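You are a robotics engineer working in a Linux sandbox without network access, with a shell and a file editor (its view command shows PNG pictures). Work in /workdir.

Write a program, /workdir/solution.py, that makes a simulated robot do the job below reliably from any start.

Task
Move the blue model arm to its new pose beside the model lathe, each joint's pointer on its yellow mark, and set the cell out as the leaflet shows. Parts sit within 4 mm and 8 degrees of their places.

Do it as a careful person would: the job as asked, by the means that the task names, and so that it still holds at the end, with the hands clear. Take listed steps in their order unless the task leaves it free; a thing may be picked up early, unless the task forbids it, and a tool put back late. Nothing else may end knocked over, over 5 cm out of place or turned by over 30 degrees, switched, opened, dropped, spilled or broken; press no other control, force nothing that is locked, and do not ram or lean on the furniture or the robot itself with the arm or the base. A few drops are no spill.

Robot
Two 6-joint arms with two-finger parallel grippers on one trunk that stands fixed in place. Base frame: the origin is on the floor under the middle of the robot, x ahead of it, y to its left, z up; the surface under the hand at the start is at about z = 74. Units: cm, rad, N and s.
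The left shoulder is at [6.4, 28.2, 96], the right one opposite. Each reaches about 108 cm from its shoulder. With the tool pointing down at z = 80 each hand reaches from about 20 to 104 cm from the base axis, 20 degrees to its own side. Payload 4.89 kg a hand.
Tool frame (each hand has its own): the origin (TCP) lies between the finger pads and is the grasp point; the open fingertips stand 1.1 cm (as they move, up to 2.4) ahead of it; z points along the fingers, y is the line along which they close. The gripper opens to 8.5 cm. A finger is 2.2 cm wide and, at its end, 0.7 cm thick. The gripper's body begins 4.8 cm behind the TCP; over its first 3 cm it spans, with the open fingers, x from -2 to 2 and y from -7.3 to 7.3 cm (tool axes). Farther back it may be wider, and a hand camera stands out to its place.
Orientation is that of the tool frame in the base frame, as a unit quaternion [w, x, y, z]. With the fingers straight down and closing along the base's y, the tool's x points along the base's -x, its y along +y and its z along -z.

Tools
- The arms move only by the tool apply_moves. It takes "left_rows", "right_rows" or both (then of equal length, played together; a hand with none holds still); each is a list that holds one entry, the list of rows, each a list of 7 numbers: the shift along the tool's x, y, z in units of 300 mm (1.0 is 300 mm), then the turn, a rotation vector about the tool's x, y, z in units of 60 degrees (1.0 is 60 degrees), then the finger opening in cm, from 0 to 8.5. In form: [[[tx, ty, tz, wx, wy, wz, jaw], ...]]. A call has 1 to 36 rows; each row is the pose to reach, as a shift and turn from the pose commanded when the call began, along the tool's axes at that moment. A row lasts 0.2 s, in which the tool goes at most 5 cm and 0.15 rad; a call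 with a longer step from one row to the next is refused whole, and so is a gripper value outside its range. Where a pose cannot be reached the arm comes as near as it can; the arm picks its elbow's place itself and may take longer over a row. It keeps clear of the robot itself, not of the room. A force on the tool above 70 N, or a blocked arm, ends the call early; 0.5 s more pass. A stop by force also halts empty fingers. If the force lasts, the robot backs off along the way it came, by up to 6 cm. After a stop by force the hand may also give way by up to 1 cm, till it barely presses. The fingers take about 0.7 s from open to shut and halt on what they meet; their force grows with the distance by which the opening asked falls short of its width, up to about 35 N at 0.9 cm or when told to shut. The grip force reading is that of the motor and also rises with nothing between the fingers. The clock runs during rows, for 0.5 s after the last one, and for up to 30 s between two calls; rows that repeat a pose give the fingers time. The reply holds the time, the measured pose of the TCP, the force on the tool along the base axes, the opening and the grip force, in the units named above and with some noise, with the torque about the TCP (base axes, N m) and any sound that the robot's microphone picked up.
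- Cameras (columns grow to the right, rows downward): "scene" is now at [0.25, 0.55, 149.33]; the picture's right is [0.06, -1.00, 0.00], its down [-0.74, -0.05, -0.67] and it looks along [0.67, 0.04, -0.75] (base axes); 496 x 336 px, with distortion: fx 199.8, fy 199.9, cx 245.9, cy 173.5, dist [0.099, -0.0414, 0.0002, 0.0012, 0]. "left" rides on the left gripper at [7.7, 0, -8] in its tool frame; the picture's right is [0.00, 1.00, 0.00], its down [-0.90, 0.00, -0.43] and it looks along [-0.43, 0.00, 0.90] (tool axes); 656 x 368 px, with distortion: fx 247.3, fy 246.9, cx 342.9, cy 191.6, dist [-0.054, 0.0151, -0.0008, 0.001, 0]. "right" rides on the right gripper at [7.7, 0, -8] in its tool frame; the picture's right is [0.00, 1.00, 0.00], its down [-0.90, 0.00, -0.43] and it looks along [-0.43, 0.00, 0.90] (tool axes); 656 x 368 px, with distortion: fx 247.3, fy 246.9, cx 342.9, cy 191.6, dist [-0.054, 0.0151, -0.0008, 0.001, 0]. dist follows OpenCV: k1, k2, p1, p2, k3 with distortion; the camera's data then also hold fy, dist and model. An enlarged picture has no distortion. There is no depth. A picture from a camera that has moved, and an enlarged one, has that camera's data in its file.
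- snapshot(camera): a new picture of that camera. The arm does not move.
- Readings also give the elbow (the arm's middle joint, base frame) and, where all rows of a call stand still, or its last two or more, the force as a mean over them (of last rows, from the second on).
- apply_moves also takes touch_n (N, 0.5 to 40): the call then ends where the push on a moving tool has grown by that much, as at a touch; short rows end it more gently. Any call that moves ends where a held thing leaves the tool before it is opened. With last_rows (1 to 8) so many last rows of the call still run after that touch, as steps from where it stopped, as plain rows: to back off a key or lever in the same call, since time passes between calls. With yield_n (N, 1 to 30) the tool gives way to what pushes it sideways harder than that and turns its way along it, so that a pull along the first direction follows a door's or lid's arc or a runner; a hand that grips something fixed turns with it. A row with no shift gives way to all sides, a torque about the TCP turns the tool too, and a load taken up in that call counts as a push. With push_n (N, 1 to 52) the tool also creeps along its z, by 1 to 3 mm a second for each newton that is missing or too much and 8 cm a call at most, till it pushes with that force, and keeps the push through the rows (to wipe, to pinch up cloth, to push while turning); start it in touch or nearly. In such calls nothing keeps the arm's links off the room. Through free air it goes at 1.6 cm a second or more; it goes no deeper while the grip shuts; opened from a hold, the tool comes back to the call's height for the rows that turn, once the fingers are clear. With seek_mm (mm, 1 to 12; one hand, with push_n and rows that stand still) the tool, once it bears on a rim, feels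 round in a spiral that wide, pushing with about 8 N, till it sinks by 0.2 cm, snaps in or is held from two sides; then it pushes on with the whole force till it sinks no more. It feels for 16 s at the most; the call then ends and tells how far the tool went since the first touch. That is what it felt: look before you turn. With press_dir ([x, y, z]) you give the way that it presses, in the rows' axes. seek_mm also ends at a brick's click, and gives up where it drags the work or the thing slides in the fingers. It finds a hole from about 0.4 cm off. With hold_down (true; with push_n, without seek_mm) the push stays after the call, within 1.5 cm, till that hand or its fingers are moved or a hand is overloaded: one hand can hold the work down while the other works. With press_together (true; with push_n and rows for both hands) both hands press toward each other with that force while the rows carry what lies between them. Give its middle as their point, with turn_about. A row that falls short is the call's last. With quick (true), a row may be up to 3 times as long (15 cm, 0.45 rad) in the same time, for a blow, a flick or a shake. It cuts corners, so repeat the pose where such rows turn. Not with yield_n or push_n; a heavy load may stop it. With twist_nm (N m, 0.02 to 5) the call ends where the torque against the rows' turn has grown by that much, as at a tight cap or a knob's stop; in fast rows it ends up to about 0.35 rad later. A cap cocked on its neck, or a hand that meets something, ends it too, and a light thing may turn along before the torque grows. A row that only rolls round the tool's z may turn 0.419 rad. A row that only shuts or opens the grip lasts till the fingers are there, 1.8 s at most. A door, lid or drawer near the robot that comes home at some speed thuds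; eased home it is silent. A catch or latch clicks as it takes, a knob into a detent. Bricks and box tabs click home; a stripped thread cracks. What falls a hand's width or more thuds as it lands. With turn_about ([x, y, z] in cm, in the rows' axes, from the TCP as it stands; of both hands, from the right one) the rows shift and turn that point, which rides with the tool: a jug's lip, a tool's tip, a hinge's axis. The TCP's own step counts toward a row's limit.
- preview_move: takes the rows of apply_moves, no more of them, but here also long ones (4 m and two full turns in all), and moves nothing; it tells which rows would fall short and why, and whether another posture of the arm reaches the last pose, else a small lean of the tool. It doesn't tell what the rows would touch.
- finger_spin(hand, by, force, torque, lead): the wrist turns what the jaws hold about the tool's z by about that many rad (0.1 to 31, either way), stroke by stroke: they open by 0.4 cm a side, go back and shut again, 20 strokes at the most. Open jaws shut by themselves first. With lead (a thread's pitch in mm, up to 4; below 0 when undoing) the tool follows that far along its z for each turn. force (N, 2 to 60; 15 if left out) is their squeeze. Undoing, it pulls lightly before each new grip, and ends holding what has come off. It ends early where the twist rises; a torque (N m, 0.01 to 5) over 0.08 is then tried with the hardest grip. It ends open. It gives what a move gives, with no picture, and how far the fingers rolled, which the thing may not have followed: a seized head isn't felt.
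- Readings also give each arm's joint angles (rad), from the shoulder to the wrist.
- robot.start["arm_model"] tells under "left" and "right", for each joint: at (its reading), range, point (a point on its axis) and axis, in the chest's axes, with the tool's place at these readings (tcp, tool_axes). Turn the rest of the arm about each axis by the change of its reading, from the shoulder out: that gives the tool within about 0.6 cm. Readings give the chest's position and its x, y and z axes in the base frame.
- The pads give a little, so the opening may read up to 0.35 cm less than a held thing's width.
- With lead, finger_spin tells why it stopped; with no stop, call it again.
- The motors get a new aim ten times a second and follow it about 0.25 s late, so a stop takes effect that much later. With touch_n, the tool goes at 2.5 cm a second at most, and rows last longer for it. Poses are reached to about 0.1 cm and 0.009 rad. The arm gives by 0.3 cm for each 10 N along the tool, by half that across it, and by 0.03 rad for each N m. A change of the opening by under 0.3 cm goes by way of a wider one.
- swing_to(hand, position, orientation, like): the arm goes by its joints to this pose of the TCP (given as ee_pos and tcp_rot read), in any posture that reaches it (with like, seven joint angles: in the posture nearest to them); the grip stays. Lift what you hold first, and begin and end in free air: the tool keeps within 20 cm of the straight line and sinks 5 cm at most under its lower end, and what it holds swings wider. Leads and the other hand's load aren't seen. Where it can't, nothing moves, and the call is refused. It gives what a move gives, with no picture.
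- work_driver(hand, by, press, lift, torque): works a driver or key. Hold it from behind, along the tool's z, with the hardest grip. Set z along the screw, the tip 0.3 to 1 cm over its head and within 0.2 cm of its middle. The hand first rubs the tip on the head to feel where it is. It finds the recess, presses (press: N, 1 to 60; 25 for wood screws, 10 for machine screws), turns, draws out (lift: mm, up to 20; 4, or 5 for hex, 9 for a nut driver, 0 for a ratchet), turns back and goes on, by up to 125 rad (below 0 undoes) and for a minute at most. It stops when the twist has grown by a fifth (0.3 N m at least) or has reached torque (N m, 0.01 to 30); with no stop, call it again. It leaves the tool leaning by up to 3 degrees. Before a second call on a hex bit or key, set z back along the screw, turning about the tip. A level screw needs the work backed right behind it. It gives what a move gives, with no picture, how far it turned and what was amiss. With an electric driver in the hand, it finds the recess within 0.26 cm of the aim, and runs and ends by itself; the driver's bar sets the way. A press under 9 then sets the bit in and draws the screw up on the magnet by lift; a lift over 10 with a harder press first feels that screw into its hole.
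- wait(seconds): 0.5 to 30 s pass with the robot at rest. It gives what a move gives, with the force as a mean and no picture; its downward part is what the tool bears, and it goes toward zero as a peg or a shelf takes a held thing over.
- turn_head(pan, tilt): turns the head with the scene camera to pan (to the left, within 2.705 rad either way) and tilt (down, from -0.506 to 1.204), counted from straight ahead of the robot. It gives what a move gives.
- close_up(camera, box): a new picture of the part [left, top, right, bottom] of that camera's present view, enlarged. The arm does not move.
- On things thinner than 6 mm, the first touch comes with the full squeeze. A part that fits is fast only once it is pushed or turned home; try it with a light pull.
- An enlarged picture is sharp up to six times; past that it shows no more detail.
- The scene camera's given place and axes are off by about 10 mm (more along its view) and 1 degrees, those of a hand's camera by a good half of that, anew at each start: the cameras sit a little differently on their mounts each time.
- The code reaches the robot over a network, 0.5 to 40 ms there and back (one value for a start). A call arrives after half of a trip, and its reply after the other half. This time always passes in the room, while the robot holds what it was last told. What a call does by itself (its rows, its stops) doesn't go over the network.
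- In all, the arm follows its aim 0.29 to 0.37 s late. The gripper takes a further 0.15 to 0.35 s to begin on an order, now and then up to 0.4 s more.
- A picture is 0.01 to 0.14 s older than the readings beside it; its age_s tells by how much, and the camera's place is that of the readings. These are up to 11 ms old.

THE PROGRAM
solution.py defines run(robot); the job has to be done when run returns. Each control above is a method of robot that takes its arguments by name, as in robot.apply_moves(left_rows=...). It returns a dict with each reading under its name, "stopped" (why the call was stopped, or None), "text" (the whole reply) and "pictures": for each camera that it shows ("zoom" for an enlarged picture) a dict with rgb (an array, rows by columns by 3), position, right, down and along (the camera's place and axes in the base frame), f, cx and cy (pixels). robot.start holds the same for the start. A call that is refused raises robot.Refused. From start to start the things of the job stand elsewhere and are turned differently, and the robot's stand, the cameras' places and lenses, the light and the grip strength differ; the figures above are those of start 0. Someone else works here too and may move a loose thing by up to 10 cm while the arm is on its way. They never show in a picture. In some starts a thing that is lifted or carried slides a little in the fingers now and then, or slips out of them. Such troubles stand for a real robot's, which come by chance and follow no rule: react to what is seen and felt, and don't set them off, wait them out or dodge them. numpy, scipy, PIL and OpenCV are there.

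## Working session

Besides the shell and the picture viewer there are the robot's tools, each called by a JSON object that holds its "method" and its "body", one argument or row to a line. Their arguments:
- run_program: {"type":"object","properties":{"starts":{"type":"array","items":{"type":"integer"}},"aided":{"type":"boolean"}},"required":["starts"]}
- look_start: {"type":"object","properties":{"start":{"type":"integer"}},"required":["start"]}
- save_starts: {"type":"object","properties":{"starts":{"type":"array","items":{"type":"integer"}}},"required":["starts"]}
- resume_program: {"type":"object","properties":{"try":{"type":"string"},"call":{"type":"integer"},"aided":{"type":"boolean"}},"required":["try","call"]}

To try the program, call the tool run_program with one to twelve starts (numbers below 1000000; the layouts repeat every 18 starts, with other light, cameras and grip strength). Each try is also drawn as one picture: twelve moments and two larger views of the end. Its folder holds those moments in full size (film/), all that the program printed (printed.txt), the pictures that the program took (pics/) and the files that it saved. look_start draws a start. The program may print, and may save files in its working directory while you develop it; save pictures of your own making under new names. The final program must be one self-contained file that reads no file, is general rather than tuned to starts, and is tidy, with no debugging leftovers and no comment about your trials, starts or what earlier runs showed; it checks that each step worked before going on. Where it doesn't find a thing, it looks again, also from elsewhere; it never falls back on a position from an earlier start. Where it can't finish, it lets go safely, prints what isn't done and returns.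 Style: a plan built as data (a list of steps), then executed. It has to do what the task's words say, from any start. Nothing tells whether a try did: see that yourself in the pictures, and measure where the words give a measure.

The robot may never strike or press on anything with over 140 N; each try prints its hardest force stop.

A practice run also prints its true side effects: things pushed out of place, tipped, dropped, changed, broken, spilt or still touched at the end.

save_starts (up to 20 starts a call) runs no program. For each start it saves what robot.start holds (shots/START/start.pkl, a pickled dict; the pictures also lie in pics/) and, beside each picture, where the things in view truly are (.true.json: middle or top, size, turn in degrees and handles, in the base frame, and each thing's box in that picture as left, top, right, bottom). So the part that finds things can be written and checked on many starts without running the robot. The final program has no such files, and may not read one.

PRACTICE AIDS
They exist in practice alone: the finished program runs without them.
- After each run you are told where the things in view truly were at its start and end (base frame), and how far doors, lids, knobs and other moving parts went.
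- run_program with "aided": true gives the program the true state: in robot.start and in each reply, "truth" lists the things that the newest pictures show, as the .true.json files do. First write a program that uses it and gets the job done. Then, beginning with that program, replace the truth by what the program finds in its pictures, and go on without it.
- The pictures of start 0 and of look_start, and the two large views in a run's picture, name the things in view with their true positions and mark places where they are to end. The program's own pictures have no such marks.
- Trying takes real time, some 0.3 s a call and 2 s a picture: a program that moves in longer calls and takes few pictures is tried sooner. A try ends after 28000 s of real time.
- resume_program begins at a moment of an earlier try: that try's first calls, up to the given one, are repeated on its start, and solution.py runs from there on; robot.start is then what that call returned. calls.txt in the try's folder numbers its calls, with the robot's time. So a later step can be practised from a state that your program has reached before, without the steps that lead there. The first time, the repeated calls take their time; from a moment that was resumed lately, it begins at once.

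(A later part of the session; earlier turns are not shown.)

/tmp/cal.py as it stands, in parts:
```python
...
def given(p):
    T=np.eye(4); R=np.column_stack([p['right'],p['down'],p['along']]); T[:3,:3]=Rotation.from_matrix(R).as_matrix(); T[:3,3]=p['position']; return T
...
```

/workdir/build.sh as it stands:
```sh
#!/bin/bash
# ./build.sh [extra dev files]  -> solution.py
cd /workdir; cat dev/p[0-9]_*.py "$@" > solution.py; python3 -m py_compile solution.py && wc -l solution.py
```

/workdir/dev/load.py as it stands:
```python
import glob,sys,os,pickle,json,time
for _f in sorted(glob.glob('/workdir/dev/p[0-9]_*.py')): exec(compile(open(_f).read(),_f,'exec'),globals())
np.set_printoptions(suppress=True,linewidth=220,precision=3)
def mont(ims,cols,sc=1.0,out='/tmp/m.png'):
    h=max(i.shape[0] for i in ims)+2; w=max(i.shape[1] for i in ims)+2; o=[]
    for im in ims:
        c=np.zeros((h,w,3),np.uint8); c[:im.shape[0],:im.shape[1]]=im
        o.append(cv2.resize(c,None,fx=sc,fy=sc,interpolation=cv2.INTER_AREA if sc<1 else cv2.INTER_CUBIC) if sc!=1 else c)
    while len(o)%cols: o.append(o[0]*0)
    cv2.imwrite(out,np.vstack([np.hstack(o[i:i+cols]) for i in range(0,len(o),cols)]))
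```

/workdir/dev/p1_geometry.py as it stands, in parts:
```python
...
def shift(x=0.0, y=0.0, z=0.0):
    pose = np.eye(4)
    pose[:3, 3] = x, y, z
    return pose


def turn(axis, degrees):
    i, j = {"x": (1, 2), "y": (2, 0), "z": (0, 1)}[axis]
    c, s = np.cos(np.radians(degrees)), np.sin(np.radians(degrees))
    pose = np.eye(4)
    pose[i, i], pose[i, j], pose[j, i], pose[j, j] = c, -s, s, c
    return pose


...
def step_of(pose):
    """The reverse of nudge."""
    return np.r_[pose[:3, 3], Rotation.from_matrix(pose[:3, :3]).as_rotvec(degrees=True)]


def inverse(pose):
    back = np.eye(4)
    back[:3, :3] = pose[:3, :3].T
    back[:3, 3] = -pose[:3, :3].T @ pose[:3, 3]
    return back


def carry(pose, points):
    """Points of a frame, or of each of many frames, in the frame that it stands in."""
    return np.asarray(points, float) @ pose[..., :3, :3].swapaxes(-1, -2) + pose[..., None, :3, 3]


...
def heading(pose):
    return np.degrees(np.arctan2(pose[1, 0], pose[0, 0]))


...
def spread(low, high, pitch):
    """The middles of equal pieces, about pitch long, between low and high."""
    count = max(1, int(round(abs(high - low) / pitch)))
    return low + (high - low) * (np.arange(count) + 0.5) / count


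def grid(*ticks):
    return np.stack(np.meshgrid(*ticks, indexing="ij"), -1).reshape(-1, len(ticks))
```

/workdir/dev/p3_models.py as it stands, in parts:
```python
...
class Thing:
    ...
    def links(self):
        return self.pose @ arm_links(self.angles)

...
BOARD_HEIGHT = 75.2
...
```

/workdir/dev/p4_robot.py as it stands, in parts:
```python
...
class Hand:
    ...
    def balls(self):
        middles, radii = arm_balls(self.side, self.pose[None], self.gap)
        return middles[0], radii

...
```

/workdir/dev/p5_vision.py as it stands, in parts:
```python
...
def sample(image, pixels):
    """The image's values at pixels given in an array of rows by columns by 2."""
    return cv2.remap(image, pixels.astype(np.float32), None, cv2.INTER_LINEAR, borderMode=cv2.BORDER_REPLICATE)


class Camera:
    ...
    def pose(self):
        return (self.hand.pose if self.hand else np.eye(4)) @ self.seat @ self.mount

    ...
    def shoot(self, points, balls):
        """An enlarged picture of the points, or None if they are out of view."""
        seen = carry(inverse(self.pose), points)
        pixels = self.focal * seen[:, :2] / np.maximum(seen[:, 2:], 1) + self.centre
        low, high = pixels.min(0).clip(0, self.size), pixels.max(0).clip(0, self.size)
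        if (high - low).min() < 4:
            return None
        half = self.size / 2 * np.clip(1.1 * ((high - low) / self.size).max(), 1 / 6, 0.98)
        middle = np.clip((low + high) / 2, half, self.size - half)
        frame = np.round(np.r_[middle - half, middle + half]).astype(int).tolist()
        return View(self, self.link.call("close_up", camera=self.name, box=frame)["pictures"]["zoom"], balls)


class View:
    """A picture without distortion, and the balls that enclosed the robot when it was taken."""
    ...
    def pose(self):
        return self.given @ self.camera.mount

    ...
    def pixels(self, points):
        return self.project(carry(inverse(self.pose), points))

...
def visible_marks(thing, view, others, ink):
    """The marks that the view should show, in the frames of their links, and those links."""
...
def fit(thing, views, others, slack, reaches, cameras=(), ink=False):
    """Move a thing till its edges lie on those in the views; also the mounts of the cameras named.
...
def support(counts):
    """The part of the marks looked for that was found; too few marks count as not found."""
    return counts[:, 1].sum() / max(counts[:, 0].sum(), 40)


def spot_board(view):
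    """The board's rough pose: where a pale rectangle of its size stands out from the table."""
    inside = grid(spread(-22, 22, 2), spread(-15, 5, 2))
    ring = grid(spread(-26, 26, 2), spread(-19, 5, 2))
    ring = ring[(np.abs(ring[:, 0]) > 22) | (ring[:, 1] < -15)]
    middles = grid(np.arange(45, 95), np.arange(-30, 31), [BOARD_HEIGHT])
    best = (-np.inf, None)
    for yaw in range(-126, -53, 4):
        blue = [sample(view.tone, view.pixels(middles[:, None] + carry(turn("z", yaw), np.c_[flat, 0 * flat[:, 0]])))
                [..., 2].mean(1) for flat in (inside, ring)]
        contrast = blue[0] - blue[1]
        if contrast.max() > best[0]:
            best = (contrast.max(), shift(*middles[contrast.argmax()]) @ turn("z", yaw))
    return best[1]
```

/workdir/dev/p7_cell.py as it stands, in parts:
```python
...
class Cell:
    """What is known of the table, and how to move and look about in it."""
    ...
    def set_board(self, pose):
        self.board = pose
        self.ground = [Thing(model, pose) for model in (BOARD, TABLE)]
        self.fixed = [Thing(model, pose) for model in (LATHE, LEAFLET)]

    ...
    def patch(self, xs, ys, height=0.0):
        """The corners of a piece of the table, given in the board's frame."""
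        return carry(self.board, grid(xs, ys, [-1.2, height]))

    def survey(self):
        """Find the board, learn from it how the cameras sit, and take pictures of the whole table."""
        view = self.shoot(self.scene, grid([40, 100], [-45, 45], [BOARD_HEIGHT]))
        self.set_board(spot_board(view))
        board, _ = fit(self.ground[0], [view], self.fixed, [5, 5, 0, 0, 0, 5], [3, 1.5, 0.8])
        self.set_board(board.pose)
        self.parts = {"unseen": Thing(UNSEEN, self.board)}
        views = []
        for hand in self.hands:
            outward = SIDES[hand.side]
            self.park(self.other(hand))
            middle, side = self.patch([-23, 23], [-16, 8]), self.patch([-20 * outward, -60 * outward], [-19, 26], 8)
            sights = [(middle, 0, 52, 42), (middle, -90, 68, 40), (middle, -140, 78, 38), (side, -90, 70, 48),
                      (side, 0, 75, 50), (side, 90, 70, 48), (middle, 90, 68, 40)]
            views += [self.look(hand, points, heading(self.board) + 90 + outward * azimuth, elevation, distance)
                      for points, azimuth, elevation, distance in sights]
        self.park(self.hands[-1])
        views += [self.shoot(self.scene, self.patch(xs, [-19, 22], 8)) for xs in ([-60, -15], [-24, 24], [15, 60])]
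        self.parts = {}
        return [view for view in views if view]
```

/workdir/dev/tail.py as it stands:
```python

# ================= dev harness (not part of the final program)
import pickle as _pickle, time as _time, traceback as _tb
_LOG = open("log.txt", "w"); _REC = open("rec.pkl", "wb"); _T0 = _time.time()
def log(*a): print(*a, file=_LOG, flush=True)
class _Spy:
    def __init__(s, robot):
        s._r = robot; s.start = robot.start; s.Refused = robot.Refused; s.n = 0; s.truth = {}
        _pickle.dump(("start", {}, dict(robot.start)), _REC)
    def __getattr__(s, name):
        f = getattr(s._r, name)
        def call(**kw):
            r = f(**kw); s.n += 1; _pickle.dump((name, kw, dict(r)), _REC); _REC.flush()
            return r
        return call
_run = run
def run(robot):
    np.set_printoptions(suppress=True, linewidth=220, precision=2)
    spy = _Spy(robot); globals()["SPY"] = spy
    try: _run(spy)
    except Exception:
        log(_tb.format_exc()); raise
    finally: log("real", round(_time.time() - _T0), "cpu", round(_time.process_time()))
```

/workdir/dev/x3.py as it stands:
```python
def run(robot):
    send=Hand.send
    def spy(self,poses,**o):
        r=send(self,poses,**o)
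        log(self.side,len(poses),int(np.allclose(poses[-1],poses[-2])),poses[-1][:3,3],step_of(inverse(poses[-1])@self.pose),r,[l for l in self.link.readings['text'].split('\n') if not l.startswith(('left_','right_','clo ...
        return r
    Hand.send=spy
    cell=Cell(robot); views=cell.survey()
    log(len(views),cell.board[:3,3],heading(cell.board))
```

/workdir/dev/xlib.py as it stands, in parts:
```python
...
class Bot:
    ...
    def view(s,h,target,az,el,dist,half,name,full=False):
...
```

```bash
cd /workdir; cut -c1-200 runs/012_start0/log.txt;  cut -c1-200 runs/012_start5/log.txt | tail -12; cat >> dev/load.py <<'E'
def records(run):
    out=[]
    with open(glob.glob(f'/workdir/runs/{run}/rec.pkl')[0],'rb') as f:
        while True:
            try: out.append(pickle.load(f))
            except EOFError: return out
def zooms(run): return [(i,k['camera'],r) for i,(n,k,r) in enumerate(records(run)) if n=='close_up']
def upright(p):
    im=p['rgb'][...,::-1].copy(); return im[::-1,::-1].copy() if p['down'][2]>0.05 else im
def text(im,s,y=14): cv2.putText(im,str(s),(3,y),0,0.5,(0,255,0),1); return im
E
cat > dev/zm.py <<'E'
exec(open('/workdir/dev/load.py').read())
run,cols,sc=sys.argv[1],int(sys.argv[2]),float(sys.argv[3]); z=zooms(run)
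if len(sys.argv)>4: z=[x for x in z if int(sys.argv[4])<=x[0]<=int(sys.argv[5])]
mont([text(upright(r['pictures']['zoom']),f'{i} {c}') for i,c,r in z],cols,sc)
E
python3 dev/zm.py 012_start5 4 0.6; du -sh runs/012_start5; df -h /workdir | tail -1
```

```text
right 19 1 [ 34. -47. 110.] [-0.12  0.1   0.05  0.    0.    0.  ] True []
left 18 1 [ 37.94   4.53 103.22] [-0.04  0.08  0.13  0.09  0.18 -0.26] True []
left 22 1 [ 53.61  11.18 104.62] [ 0.09 -0.07 -0.   -0.14  0.03 -0.18] True []
left 14 1 [ 54.27   5.29 103.34] [ 0.03  0.04  0.11 -0.08 -0.05 -0.12] True []
left 24 1 [ 61.34  52.82 116.35] [-0.09  0.11 -0.04 -0.12 -0.02  0.22] True []
left 22 1 [ 56.03  44.43 118.85] [-0.03 -0.01 -0.03  0.08 -0.22  0.11] True []
left 22 1 [ 61.6   36.33 116.35] [ 0.06 -0.02 -0.08 -0.04  0.06  0.06] True []
left 21 1 [ 53.89  -1.94 104.62] [ 0.13 -0.04 -0.03 -0.06  0.11 -0.19] True []
left 25 1 [ 34.  47. 110.] [ 0.11 -0.1  -0.01  0.11  0.34 -0.11] True []
right 25 1 [ 37.95   4.67 103.27] [ 0.04 -0.04 -0.07  0.    0.18  0.01] True []
right 22 1 [ 53.75  -1.91 104.66] [ 0.08 -0.01 -0.06 -0.16  0.04 -0.17] True []
right 14 1 [ 54.38   4.13 103.38] [-0.    0.02  0.03  0.01 -0.04 -0.05] True []
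right 24 1 [ 61.02 -43.64 116.39] [-0.12  0.14 -0.05  0.34 -0.01 -0.02] True []
right 22 1 [ 55.62 -35.43 118.89] [ 0.1  -0.02 -0.08 -0.17 -0.21  0.12] True []
right 22 1 [ 61.03 -27.21 116.39] [-0.03  0.02 -0.14  0.02  0.15  0.07] True []
right 21 1 [ 53.74  11.15 104.66] [ 0.06  0.11 -0.03  0.18  0.2   0.14] True []
right 29 1 [ 34. -47. 110.] [ 0.07 -0.04 -0.08  0.    0.34  0.23] True []
17 [57.75  4.6  75.2 ] -90.31761781503297
real 68 cpu 7
left 19 1 [ 63.62 -11.15 105.27] [-0.04  0.1  -0.04 -0.08 -0.18 -0.07] True []
left 30 1 [ 34.  47. 110.] [-0.01  0.    0.    0.23  0.23  0.23] True []
right 20 1 [ 47.71  -9.83 103.28] [-0.02 -0.05 -0.01  0.1   0.01 -0.15] True []
right 22 1 [ 63.46 -16.41 104.66] [-0.04 -0.01  0.06 -0.14  0.09 -0.02] True []
right 14 1 [ 64.08 -10.39 103.38] [ 0.    0.    0.04 -0.19  0.09  0.14] True []
right 24 1 [ 70.71 -58.14 116.39] [ 0.02  0.04  0.03 -0.13  0.04  0.06] True []
right 22 1 [ 65.36 -49.94 118.89] [-0.06 -0.02  0.02 -0.15 -0.16 -0.12] True []
right 22 1 [ 70.78 -41.76 116.39] [-0.03 -0.    0.02 -0.04  0.12  0.14] True []
right 21 1 [ 63.5   -3.4  104.66] [-0.    0.01 -0.03  0.11  0.17 -0.03] True []
right 25 1 [ 34. -47. 110.] [ 0.06 -0.03  0.04  0.   -0.23 -0.11] True []
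17 [67.48 -9.93 75.2 ] -90.33677155600296
real 67 cpu 8
23M	runs/012_start5
/dev/vda        252G  1.6G   80G   2% /
```

View /tmp/m.png

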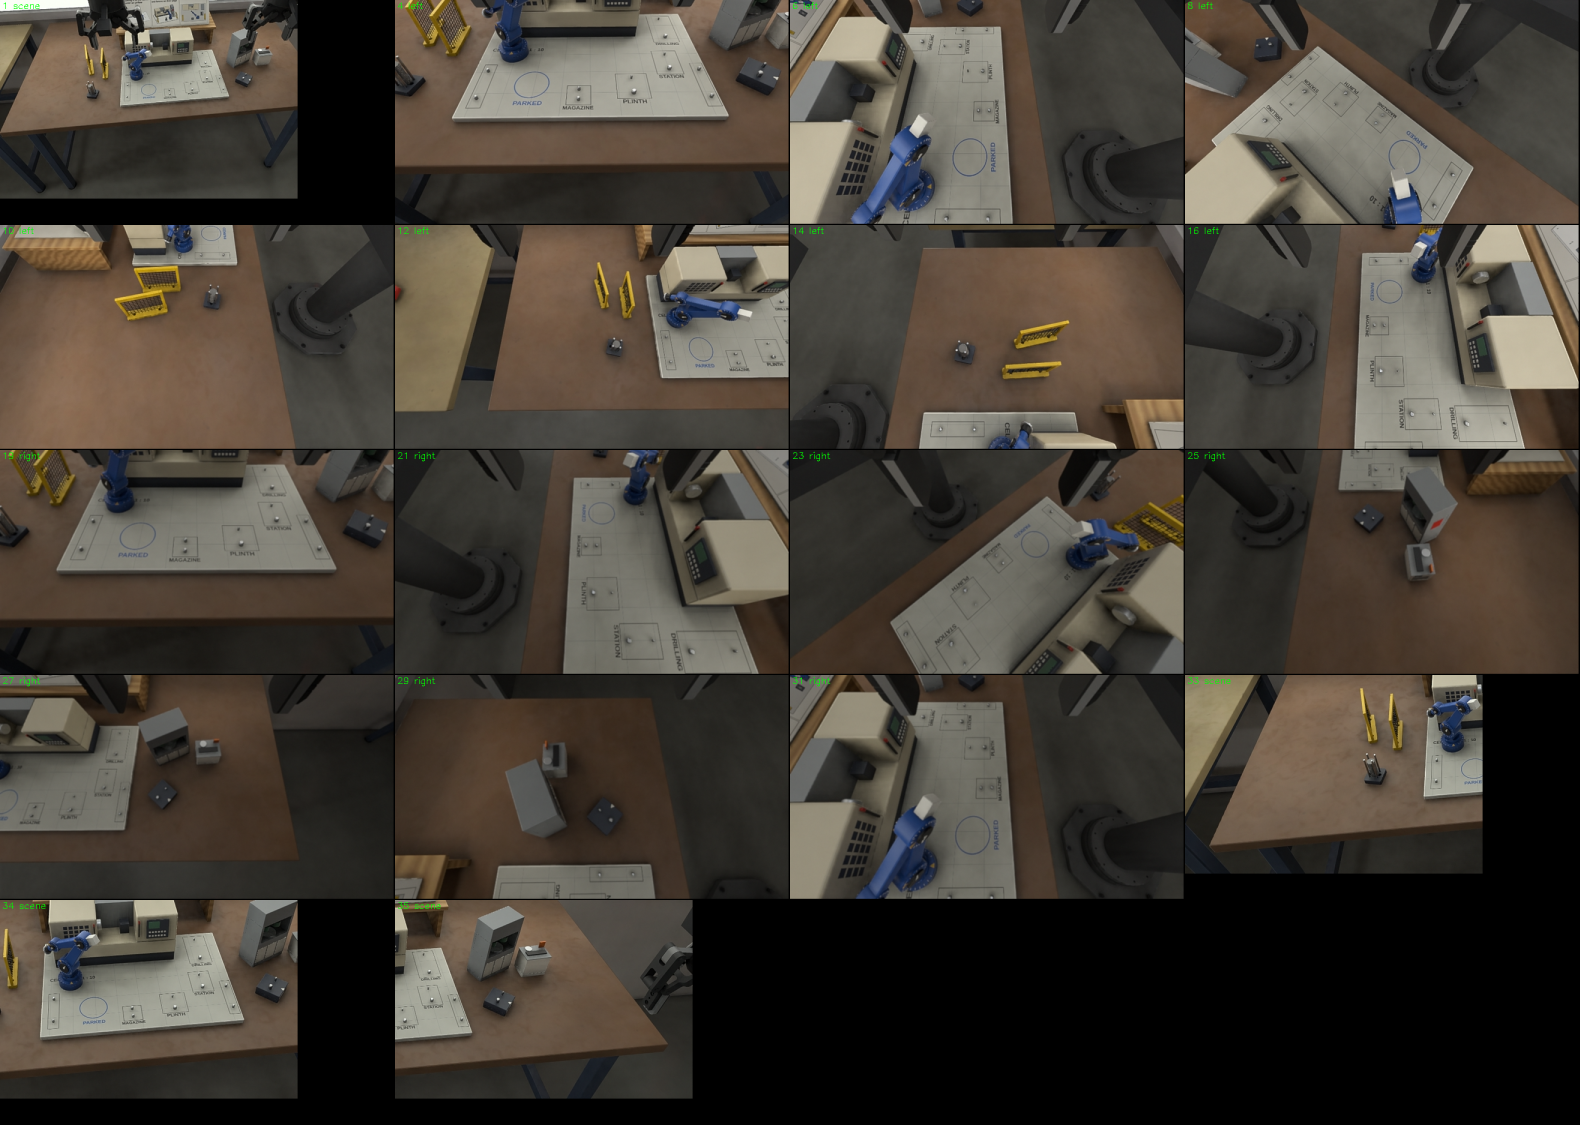

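```bash
cd /workdir; python3 - <<'E'
s=open('dev/p5_vision.py').read()
a=s.index('        blue = [sample'); b=s.index('        if contrast.max() > best[0]')
s=s[:a]+'''        pale = [sample(view.tone, view.pixels(middles[:, None] + carry(turn("z", yaw), flat))).mean(1) @ [-1, 0, 1.6]
                for flat in (inside, ring)]
        contrast = pale[0] - pale[1]
'''+s[b:]
s=s.replace('inside = grid(spread(-22, 22, 2), spread(-15, 5, 2))','inside = grid(spread(-22, 22, 2), spread(-15, 5, 2), [0])').replace('ring = grid(spread(-26, 26, 2), spread(-19, 5, 2))','ring = grid(spread(-26, 26, 2), spread(-19, 5, 2), [0])')
s=s.replace("stands out from the table","stands out from the brown table")
open('dev/p5_vision.py','w').write(s)
E
cat >> dev/load.py <<'E'
class Fake:
    Refused=RuntimeError
    def __init__(s,start): s.start=start
def rebuild(run):
    """cell and views (with .n = call number, .truth) from a record"""
    rec=records(run); cell=Cell(Fake(rec[0][2])); cams={c.name:c for c in [cell.scene,*cell.cameras.values()]}; views=[]
    for i,(n,k,r) in enumerate(rec):
        cell.link.readings.update(r)
        if n=='close_up':
            v=View(cams[k['camera']],r['pictures']['zoom'],[np.concatenate(b) for b in zip(*[h.balls() for h in cell.hands])])
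            v.n=i; v.truth=r.get('truth'); v.rgb=r['pictures']['zoom']['rgb']; v.tools={h.side:h.pose for h in cell.hands}; views.append(v)
    return cell,views
def draw(v,things,others=(),ink=False,S=1.0,col=(0,255,0)):
    im=cv2.resize(v.rgb[...,::-1],None,fx=S,fy=S,interpolation=cv2.INTER_CUBIC)
    for t in things:
        m,l=visible_marks(t,v,[o for o in others if o is not t],ink)
        if len(m):
            for u in (v.pixels(carry(t.links[l],m)[:,0])+.5)*S-.5: im[int(round(u[1])),int(round(u[0]))]=col
    if v.given[2,1]>0.05: im=im[::-1,::-1].copy()
    return text(im,f'{getattr(v,"n","")} {v.camera.name}')
E
cat > /tmp/t2.py <<'E'
exec(open('/workdir/dev/load.py').read())
B={}
for i in range(18):
    st=pickle.load(open(f'/workdir/shots/{i}/start.pkl','rb')); cell=Cell(Fake(st)); p=dict(st['pictures']['scene'])
    K=np.array([[p['f'],0,p['cx']],[0,p['fy'],p['cy']],[0,0,1]]); p['rgb']=cv2.undistort(p['rgb'],K,p['dist'])
    v=View(cell.scene,p,[np.concatenate(b) for b in zip(*[h.balls() for h in cell.hands])])
    b=spot_board(v); cell.set_board(b); t,c=fit(cell.ground[0],[v],cell.fixed,[5,5,0,0,0,5],[3,1.5,.8])
    print(i,b[:2,3],heading(b),t.pose[:2,3],round(heading(t.pose),1),c)
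E
python3 /tmp/t2.py
cat > /tmp/t3.py <<'E'
exec(open('/workdir/dev/load.py').read())
for run in sys.argv[1:]:
    cell,views=rebuild(run); t0=time.time()
    cell.set_board(spot_board(views[0])); b,c=fit(cell.ground[0],views[:1],cell.fixed,[5,5,0,0,0,5],[3,1.5,.8]); cell.set_board(b.pose); print(run,b.pose[:3,3],heading(b.pose))
    cams=[cell.scene,*cell.cameras.values()]
    def show(): print(b.pose[:3,3],round(heading(b.pose),2),*[step_of(c.mount).round(2) for c in cams],support(c).round(2),round(time.time()-t0,1))
    b,c=fit(b,views,cell.fixed,[5,5,0.1,0,0,3],[4,2.5,1.5,.8,.5],cams); show(); cell.set_board(b.pose)
    b,c=fit(b,views,cell.fixed,[5,5,0.1,0,0,3],[.5,.3,.2,.15],cams,True); show(); print((c[:,1]/np.maximum(c[:,0],1)).round(2))
    b,c=fit(b,views,cell.fixed,[5,5,2,0,0,3],[.2,.15,.15],cams,True); show()
    for sub in (views[1:8],views[8:15]):
        b2,c=fit(b,sub,cell.fixed,[5,5,2,0,0,3],[.2,.15,.15],[sub[0].camera],True); print('  alone',b2.pose[:3,3],heading(b2.pose),step_of(sub[0].camera.mount))
mont([draw(v,[b],cell.fixed,True,1.2) for v in (views[1],views[9],views[16],views[3])],2)
E
python3 /tmp/t3.py 012_start0 012_start5
```

```text
0 [65.  5.] -90.0 [65.616  4.58 ] -90.4 [[191  83]]
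1 [64. -5.] -90.0 [63.736 -4.457] -90.5 [[197 123]]
2 [ 69. -10.] -90.0 [ 68.274 -10.446] -90.4 [[197  62]]
3 [59. 11.] -90.0 [56.78  10.543] -90.2 [[195  86]]
4 [63. -1.] -90.0 [63.462 -1.185] -90.3 [[193 112]]
5 [ 68. -10.] -90.0 [67.564 -9.855] -90.4 [[197 113]]
6 [53. -3.] -90.0 [50.447 -3.414] -89.6 [[196 109]]
7 [69. -6.] -90.0 [69.239 -6.409] -88.9 [[195 105]]
8 [60.  6.] -90.0 [57.531  4.901] -91.1 [[194  86]]
9 [59.  5.] -90.0 [56.189  4.933] -89.4 [[198  85]]
10 [62. 10.] -90.0 [59.643  9.886] -90.3 [[196  84]]
11 [51. 12.] -86.0 [49.941 11.777] -88.6 [[192  84]]
12 [63. -4.] -90.0 [60.905 -3.588] -89.6 [[198  84]]
13 [60.  7.] -90.0 [61.215  7.266] -89.4 [[193  88]]
14 [72.  1.] -86.0 [70.831  0.988] -88.5 [[195  84]]
15 [57.  6.] -90.0 [54.484  6.047] -90.1 [[195  85]]
16 [59.  1.] -90.0 [56.235  0.553] -90.5 [[196  83]]
17 [70.  8.] -90.0 [69.658  7.148] -90.0 [[192  92]]
012_start0 [65.627  4.543 75.2  ] -90.33383794847494
[64.095  5.201 75.318] -90.02 [ 0.25 -0.35  1.32 -1.13 -0.25 -0.16] [-0.42  0.05 -1.41  0.23  0.58  0.24] [-0.22  0.41 -1.39  0.18  0.51 -0.3 ] 0.82 5.4
[64.117  5.107 75.353] -89.98 [ 0.65 -0.65  1.05 -1.27 -0.46 -0.08] [-0.3  -0.1  -1.54 -0.05  0.41  0.33] [-0.22  0.38 -1.31  0.14  0.52 -0.38] 0.73 6.8
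[0.78 0.75 0.59 0.53 0.25 0.57 0.4  0.7  0.77 0.82 0.8  0.5  0.83 1.   0.7  0.9  0.91 0.93]
[64.116  5.103 75.389] -89.99 [ 0.77 -0.71  1.01 -1.29 -0.53 -0.06] [-0.29 -0.21 -1.58 -0.22  0.39  0.35] [-0.2   0.39 -1.35  0.12  0.5  -0.38] 0.73 7.7
  alone [64.131  5.214 75.368] -90.08429355940933 [-0.278  0.015 -1.355  0.123  0.419  0.274]
  alone [64.106  5.096 75.323] -89.9433574063145 [-0.179  0.344 -1.301  0.108  0.472 -0.404]
012_start5 [67.48  -9.933 75.2  ] -90.32905463552073
[67.557 -9.931 75.042] -90.14 [ 0.06 -0.16 -0.47 -0.05 -0.08 -0.16] [-0.48  0.51  0.05  0.24  0.37  0.21] [ 0.47  1.57  0.69  1.3  -0.47  0.04] 0.52 5.1
[67.347 -9.987 75.071] -89.2 [ 0.04 -0.19 -0.53  0.02 -0.22 -0.78] [-0.47 -0.13 -0.09 -0.3   0.52  0.02] [ 0.43  0.75  0.35  0.37 -0.18 -0.65] 0.12 6.5
[0.09 0.12 0.09 0.11 0.22 0.14 0.3  0.17 0.13 0.08 0.14 0.09 0.1  0.21 0.06 0.15 0.1  0.11]
[67.346 -9.987 75.297] -89.18 [ 0.04 -0.24 -0.72  0.08 -0.23 -0.93] [-0.47 -0.11 -0.3  -0.4   0.52  0.01] [ 0.49  0.76  0.13  0.26 -0.22 -0.79] 0.12 7.4
  alone [67.345 -9.986 75.292] -89.1485378584758 [-0.468 -0.099 -0.298 -0.386  0.517 -0.009]
  alone [67.356 -9.984 75.741] -89.10615645809604 [ 0.571  0.898 -0.306  0.182 -0.23  -1.068]
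```

View /tmp/m.png

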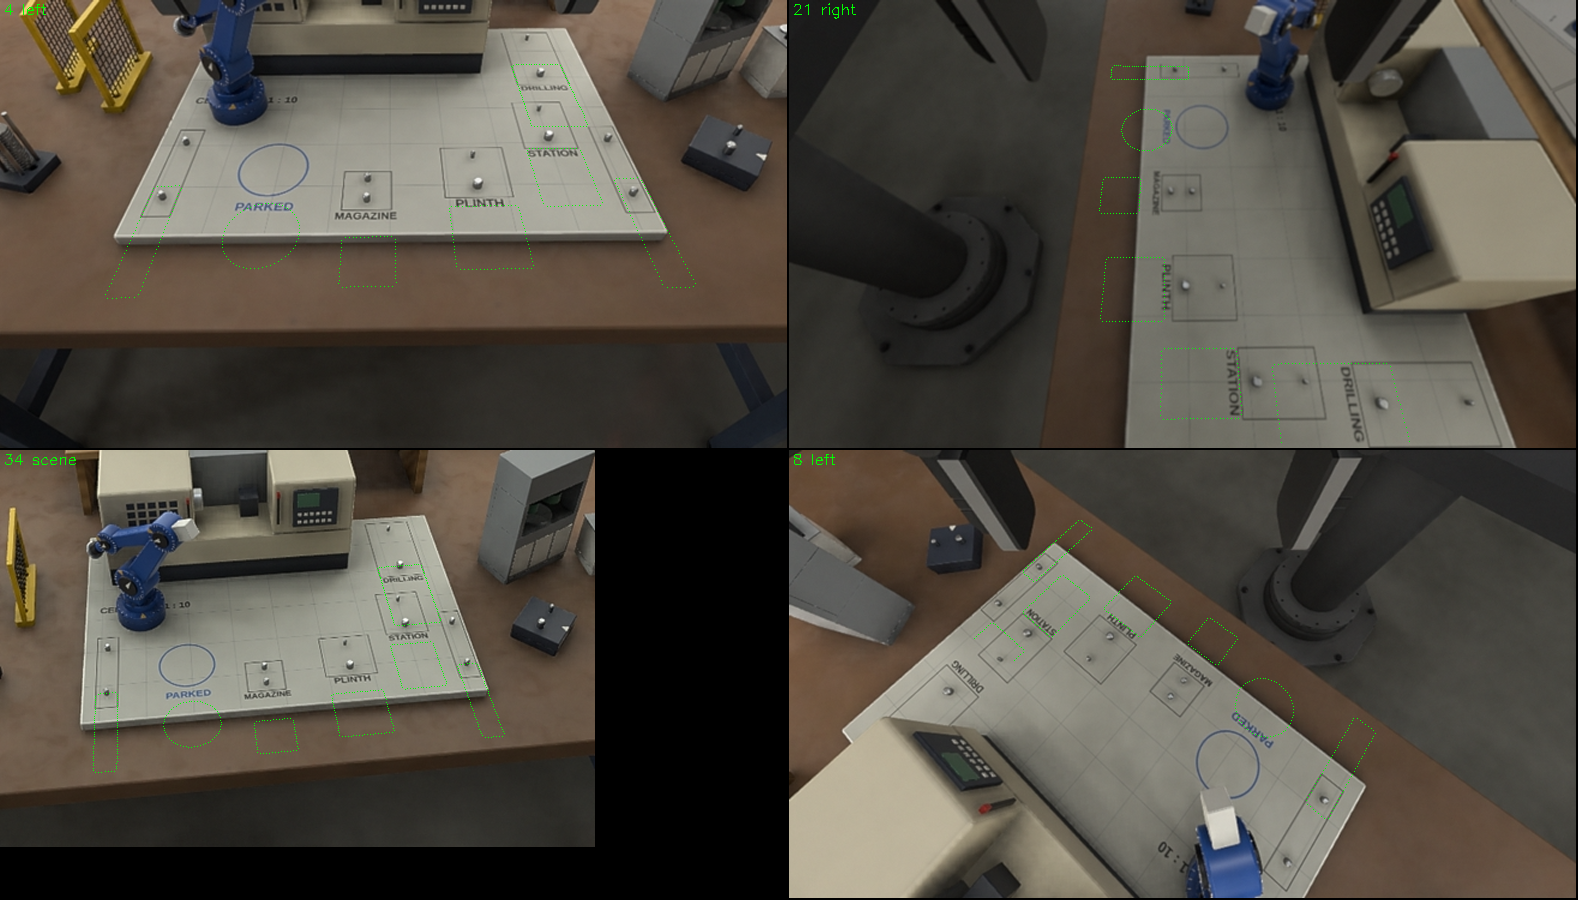

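```bash
cd /workdir; cat > /tmp/t4.py <<'E'
exec(open('/workdir/dev/load.py').read())
ims=[]
for i in (0,5,6,11,8,15):
    st=pickle.load(open(f'/workdir/shots/{i}/start.pkl','rb')); cell=Cell(Fake(st)); p=dict(st['pictures']['scene'])
    K=np.array([[p['f'],0,p['cx']],[0,p['fy'],p['cy']],[0,0,1]]); p['rgb']=cv2.undistort(p['rgb'],K,p['dist'])
    v=View(cell.scene,p,None)
    P=grid(np.arange(110,25,-.25),np.arange(50,-50,-.25),[75.2]).reshape(340,400,3)
    t=sample(v.tone,v.pixels(P)); a=t@[-1,0,1.6]; print(a[100:240:10,200].round(2))
    ims+= [(np.exp(t)-20).clip(0,255).astype(np.uint8)[...,::-1],np.repeat(((a-1.8)*170).clip(0,255).astype(np.uint8)[...,None],3,2)]
mont(ims,4)
E
python3 /tmp/t4.py
```

```text
[2.46 2.51 2.43 2.41 2.13 2.35 2.57 2.68 2.74 2.78 2.8  2.82 2.8  2.82]
[2.63 2.32 2.66 2.7  2.82 2.87 2.99 3.   3.07 3.12 2.65 2.44 2.47 2.1 ]
[2.72 2.57 2.52 2.41 2.38 2.51 2.6  2.46 2.17 2.58 2.66 2.75 2.81 2.85]
[2.22 2.28 2.27 2.23 2.18 2.54 2.8  2.83 2.85 2.89 2.95 2.97 3.02 3.03]
[2.39 2.38 2.19 2.28 2.33 2.04 2.53 2.61 2.67 2.74 2.69 2.79 2.81 2.82]
[2.92 2.84 2.46 2.44 2.45 2.46 2.46 2.27 2.78 2.86 2.89 2.91 2.93 2.94]
```

View /tmp/m.png

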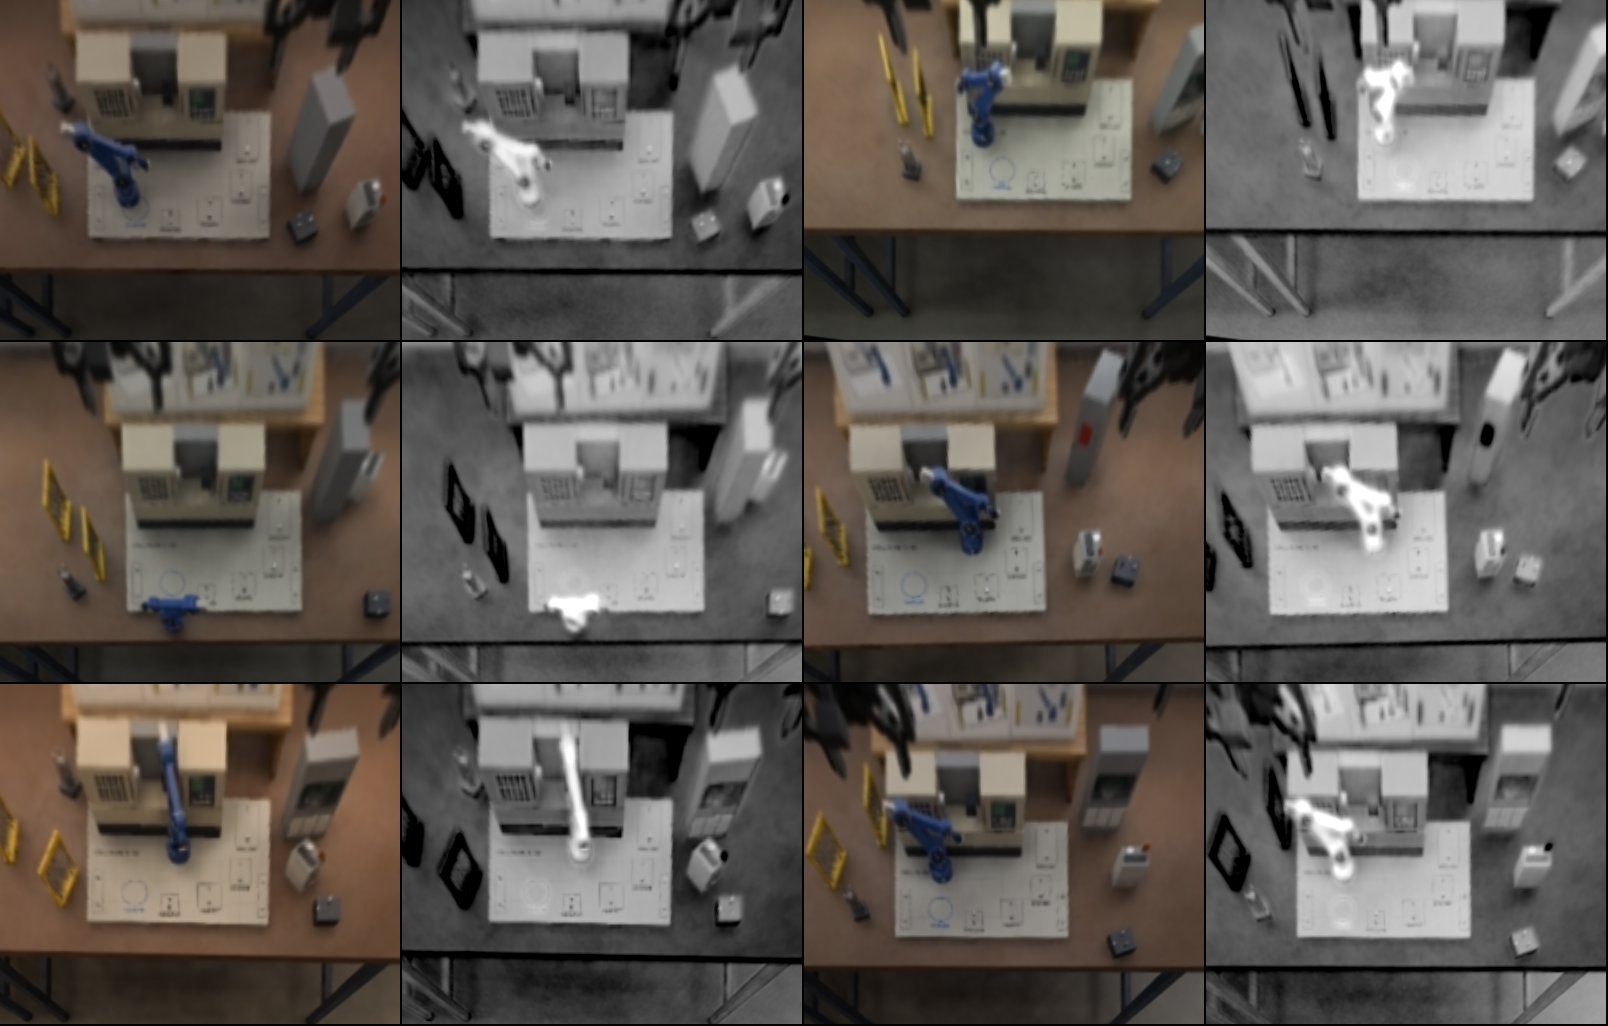

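```bash
cd /workdir; python3 - <<'E'
s=open('dev/p5_vision.py').read()
a=s.index('def spot_board')
s=s[:a]+'''def spot_board(view):
    """The board's rough pose: where a rectangle of its size is paler within than the brown table without."""
    rim = [([x, -15, 0], [0, 1, 0]) for x in spread(-20, 20, 3)]
    rim += [([22 * side, y, 0], [-side, 0, 0]) for side in (-1, 1) for y in spread(-14, 7, 3)]
    pairs = np.array([[np.add(point, np.multiply(inward, sign * depth)) for sign in (1, -1)]
                      for point, inward in rim for depth in (1, 2.5, 4)]).reshape(-1, 3)
    middles = grid(np.arange(45, 95), np.arange(-30, 31), [BOARD_HEIGHT])
    pale = view.tone @ np.float32([-1, 0, 1.6])
    best = (-np.inf, None)
    for yaw in range(-126, -53, 3):
        values = sample(pale, view.pixels(middles[:, None] + carry(turn("z", yaw), pairs)))
        contrast = (values[:, ::2] - values[:, 1::2]).clip(-0.4, 0.4).mean(1)
        if contrast.max() > best[0]:
            best = (contrast.max(), shift(*middles[contrast.argmax()]) @ turn("z", yaw))
    return best[1]

'''
open('dev/p5_vision.py','w').write(s)
E
python3 /tmp/t2.py; python3 /tmp/t3.py 012_start0 012_start5
```

```text
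0 [66.  5.] -90.0 [65.624  4.583] -90.4 [[193  85]]
1 [64. -4.] -90.0 [63.74 -4.46] -90.5 [[193 118]]
2 [ 76. -10.] -90.0 [ 76.093 -10.154] -90.2 [[198  93]]
3 [64. 11.] -90.0 [64.424 10.549] -90.1 [[192 107]]
4 [63. -1.] -90.0 [63.462 -1.185] -90.3 [[193 112]]
5 [ 75. -10.] -90.0 [75.179 -9.899] -90.3 [[198 125]]
6 [57. -3.] -90.0 [58.44 -3.36] -89.9 [[191 101]]
7 [69. -6.] -90.0 [69.239 -6.409] -88.9 [[195 105]]
8 [65.  6.] -90.0 [65.516  4.761] -90.5 [[190  72]]
9 [64.  6.] -87.0 [63.855  5.003] -89.4 [[190  92]]
10 [67. 10.] -90.0 [67.099  9.836] -90.4 [[193  90]]
11 [57. 12.] -87.0 [57.367 12.007] -88.8 [[192 107]]
12 [69. -4.] -90.0 [68.387 -3.539] -89.8 [[197  88]]
13 [60.  8.] -90.0 [61.29   7.248] -89.7 [[191 105]]
14 [79.  1.] -87.0 [78.637  1.225] -88.3 [[197 100]]
15 [61.  6.] -90.0 [61.992  6.069] -89.5 [[192  59]]
16 [64.  1.] -90.0 [63.894  0.436] -90.4 [[193  94]]
17 [70.  8.] -90.0 [69.658  7.148] -90.0 [[192  92]]
012_start0 [65.627  4.543 75.2  ] -90.33828226350826
[64.095  5.201 75.318] -90.02 [ 0.25 -0.35  1.32 -1.13 -0.25 -0.16] [-0.42  0.05 -1.41  0.23  0.58  0.24] [-0.22  0.41 -1.39  0.18  0.51 -0.3 ] 0.82 3.6
[64.117  5.107 75.352] -89.98 [ 0.64 -0.65  1.05 -1.27 -0.46 -0.08] [-0.3  -0.12 -1.54 -0.07  0.4   0.33] [-0.22  0.38 -1.31  0.14  0.52 -0.38] 0.73 4.8
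[0.78 0.72 0.58 0.53 0.27 0.58 0.62 0.72 0.77 0.82 0.8  0.5  0.83 1.   0.7  0.9  0.91 0.93]
[64.118  5.102 75.37 ] -90.0 [ 0.76 -0.7   1.03 -1.29 -0.52 -0.05] [-0.29 -0.26 -1.55 -0.26  0.38  0.35] [-0.21  0.38 -1.33  0.13  0.5  -0.37] 0.72 5.6
  alone [64.131  5.213 75.367] -90.08875020335843 [-0.277  0.013 -1.354  0.121  0.417  0.277]
  alone [64.106  5.096 75.324] -89.94332897087115 [-0.18   0.345 -1.302  0.108  0.472 -0.404]
012_start5 [75.142 -9.957 75.2  ] -90.29235511702115
[74.054 -9.942 75.258] -90.02 [ 0.14  0.04 -1.51 -0.36 -0.06 -0.33] [-0.52 -0.01 -0.5  -0.28  0.55  0.12] [ 0.23  0.65  0.27  0.24 -0.2   0.08] 0.78 1.9
[74.081 -9.948 75.237] -90.01 [ 0.21 -0.22 -2.01 -0.48 -0.15 -0.29] [-0.53 -0.06 -0.46 -0.35  0.52  0.19] [ 0.18  0.65  0.29  0.25 -0.09 -0.03] 0.75 3.1
[0.71 0.83 0.73 0.72 0.76 0.71 0.18 0.69 0.71 0.8  0.78 0.54 0.68 1.   0.71 0.93 0.92 0.88]
[74.084 -9.95  75.216] -90.01 [ 0.26 -0.29 -2.04 -0.53 -0.18 -0.29] [-0.52 -0.09 -0.44 -0.38  0.51  0.18] [ 0.18  0.63  0.31  0.23 -0.09 -0.03] 0.75 4.1
  alone [74.132 -9.917 75.19 ] -89.90358848926014 [-0.531 -0.109 -0.403 -0.377  0.569  0.076]
  alone [74.07  -9.979 75.101] -90.02966889152052 [ 0.24   0.532  0.398  0.179 -0.183  0.005]
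```

```bash
cd /workdir; cat > /tmp/t5.py <<'E'
exec(open('/workdir/dev/load.py').read())
for run in sys.argv[1:]:
    cell,views=rebuild(run); t0=time.time()
    cell.set_board(spot_board(views[0])); b,c=fit(cell.ground[0],views[:1],cell.fixed,[5,5,0,0,0,5],[3,1.5,.8]); cell.set_board(b.pose)
    cams=[cell.scene,*cell.cameras.values()]
    b,c=fit(b,views,cell.fixed,[5,5,0.1,0,0,3],[4,2.5,1.5,.8,.5],cams); cell.set_board(b.pose)
    b,c=fit(b,views,cell.fixed,[5,5,0.1,0,0,3],[.5,.3,.2,.15],cams,True)
    for v,cc in zip(views,c):
        b2,c2=fit(b,[v],cell.fixed,[1,1,.1,0,0,.3],[.4,.2,.15],(),True)
        print(v.n,v.camera.name,v.focal,v.size,cc,c2[0],step_of(inverse(b.pose)@b2.pose).round(2))
    if run==sys.argv[1]: mont([draw(v,[b],cell.fixed,True,1.25) for v in (views[1],views[2],views[3],views[4])],2)
E
python3 /tmp/t5.py 012_start0 012_start5
```

```text
1 scene 409.2 [496 331] [527 409] [527 410] [-0.03  0.    0.    0.    0.   -0.  ]
4 left 397.8 [656 373] [527 378] [527 409] [-0.01  0.01  0.02  0.    0.   -0.19]
6 left 309.9 [656 373] [438 253] [443 268] [ 0.01  0.05 -0.03  0.    0.   -0.09]
8 left 283.8 [656 373] [474 251] [473 323] [-0.04  0.03 -0.04  0.    0.   -0.1 ]
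10 left 347.1 [656 373] [135  36] [132  93] [ 0.21 -0.05  0.    0.    0.    0.  ]
12 left 313.7 [656 373] [353 203] [352 190] [ 0.14 -0.01 -0.02  0.    0.   -0.09]
14 left 350.3 [656 373] [80 50] [80 66] [ 0.07 -0.02  0.    0.    0.   -0.05]
16 left 309.9 [656 373] [492 352] [492 430] [-0.01  0.03  0.12  0.    0.   -0.15]
19 right 400.0 [656 373] [527 407] [527 473] [ 0.08  0.06 -0.11  0.    0.    0.  ]
21 right 309.8 [656 373] [488 401] [488 402] [ 0.   -0.01 -0.01  0.    0.    0.07]
23 right 284.4 [656 373] [426 342] [427 343] [ 0.01 -0.   -0.    0.    0.   -0.01]
25 right 347.9 [656 373] [291 146] [291 153] [ 0.01 -0.01  0.    0.    0.    0.02]
27 right 314.3 [656 373] [432 360] [431 360] [ 0.01 -0.02  0.03  0.    0.   -0.03]
29 right 350.3 [656 373] [161 161] [162 162] [ 0.01  0.02 -0.    0.    0.    0.01]
31 right 309.8 [656 373] [429 302] [429 305] [ 0.03 -0.01 -0.04  0.    0.    0.05]
33 scene 672.5 [496 331] [143 128] [143 122] [ 0.04  0.01 -0.    0.    0.   -0.  ]
34 scene 685.7 [496 331] [527 478] [527 478] [ 0.    0.   -0.01  0.    0.   -0.01]
35 scene 673.6 [496 331] [281 262] [281 262] [ 0.   -0.01  0.01  0.    0.    0.01]
1 scene 399.6 [496 331] [527 372] [527 401] [-0.06  0.01  0.01  0.    0.   -0.01]
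4 left 400.0 [656 373] [527 439] [527 447] [-0.01  0.04 -0.01  0.    0.   -0.04]
6 left 311.1 [656 373] [439 319] [439 318] [ 0.01  0.02  0.01  0.    0.   -0.  ]
8 left 284.3 [656 373] [474 342] [474 367] [-0.02  0.02 -0.    0.    0.    0.  ]
10 left 348.7 [656 373] [133 101] [131 112] [ 0.12 -0.04 -0.    0.    0.    0.01]
12 left 313.7 [656 373] [332 237] [330 277] [ 0.11 -0.02 -0.03  0.    0.    0.03]
14 left 347.9 [656 373] [80 14] [80 80] [ 0.18 -0.02  0.01  0.    0.    0.  ]
16 left 295.7 [656 373] [484 334] [484 431] [-0.02  0.08  0.11  0.    0.   -0.04]
19 right 398.8 [656 373] [527 373] [527 402] [ 0.03  0.03 -0.08  0.    0.    0.09]
21 right 309.8 [656 373] [414 331] [414 329] [ 0.03 -0.03  0.02  0.    0.    0.09]
23 right 283.4 [656 373] [401 314] [401 314] [-0.02 -0.02  0.02  0.    0.    0.04]
25 right 348.7 [656 373] [292 159] [293 167] [ 0.09 -0.02 -0.    0.    0.    0.01]
27 right 313.7 [656 373] [422 288] [421 322] [ 0.01 -0.09  0.02  0.    0.    0.02]
29 right 347.9 [656 373] [150 150] [150 150] [ 0.02 -0.02  0.    0.    0.    0.04]
31 right 309.9 [656 373] [425 303] [426 313] [ 0.02 -0.01  0.02  0.    0.    0.03]
33 scene 710.9 [496 331] [120 112] [120 108] [0.04 0.02 0.   0.   0.   0.  ]
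34 scene 748.3 [496 331] [527 483] [527 481] [ 0.    0.   -0.01  0.    0.    0.01]
35 scene 728.1 [496 331] [304 268] [304 266] [ 0.   -0.01  0.01  0.    0.    0.01]
```

View /tmp/m.png

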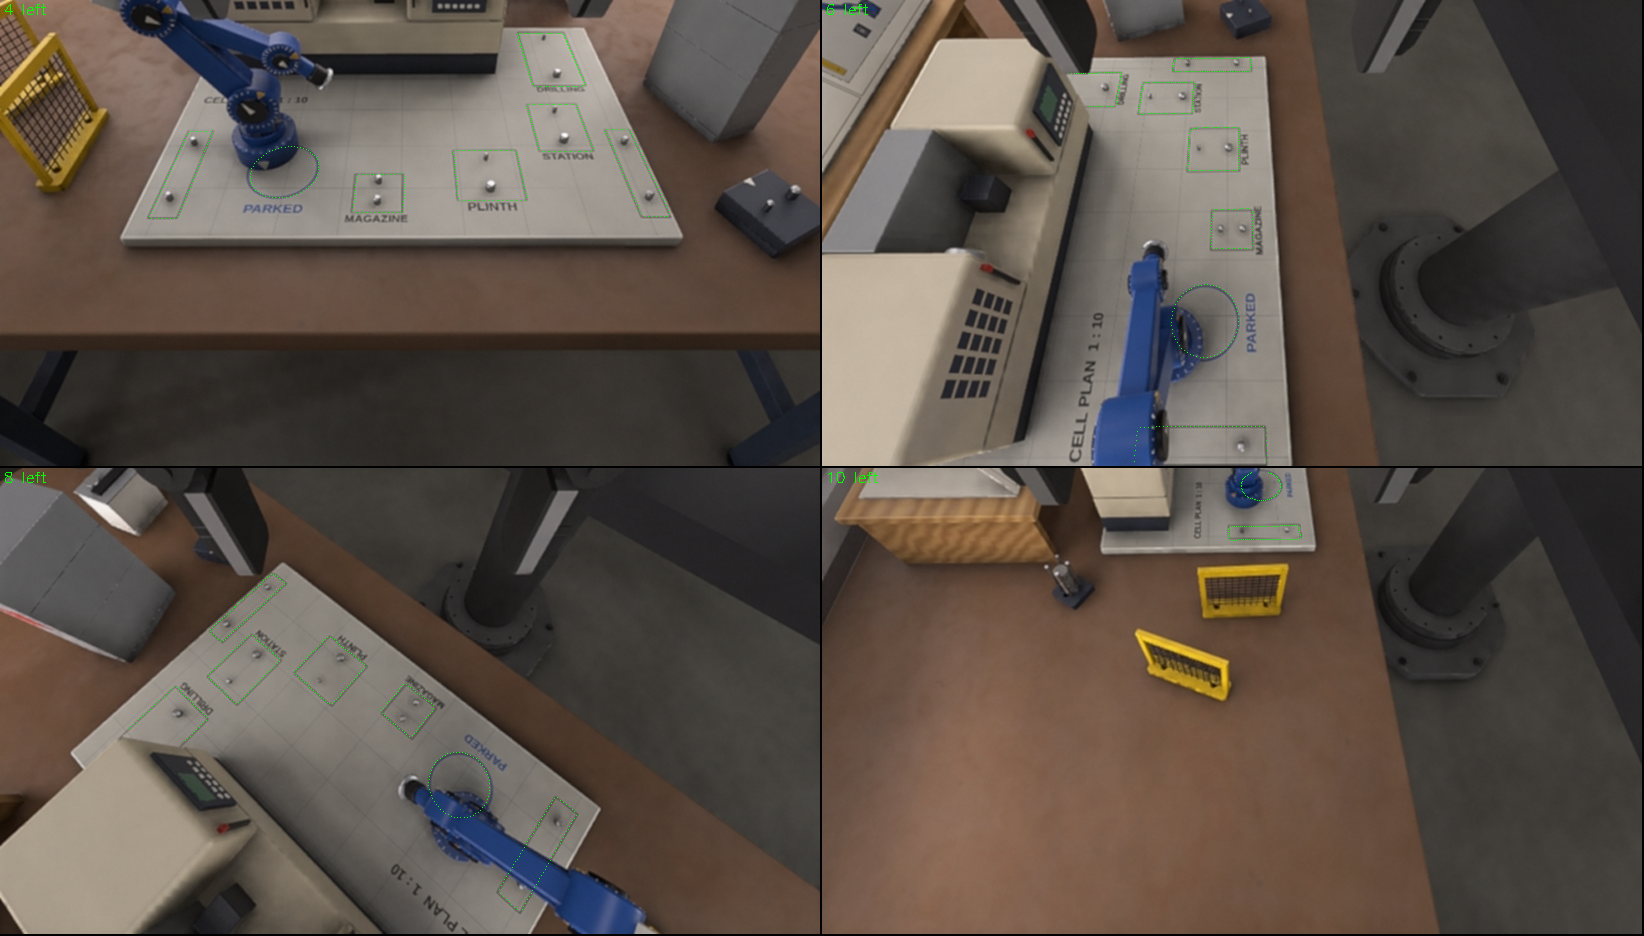

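```bash
cd /workdir; python3 - <<'E'
s=open('dev/p5_vision.py').read()
s=s.replace("half = self.size / 2 * np.clip(1.1 * ((high - low) / self.size).max(), 1 / 6, 0.98)","half = np.clip(0.52 * (high - low), self.size[1] / 10, self.size / 2)")
open('dev/p5_vision.py','w').write(s)
s=open('dev/p7_cell.py').read()
s=s.replace("middle, side = self.patch([-23, 23], [-16, 8]), self.patch([-20 * outward, -60 * outward], [-19, 26], 8)","middle, side = self.patch([-22, 22], [-15, 9]), self.patch([-21 * outward, -55 * outward], [-18, 24], 5)")
open('dev/p7_cell.py','w').write(s)
E
./build.sh dev/x3.py dev/tail.py
```

```text
916 solution.py
```

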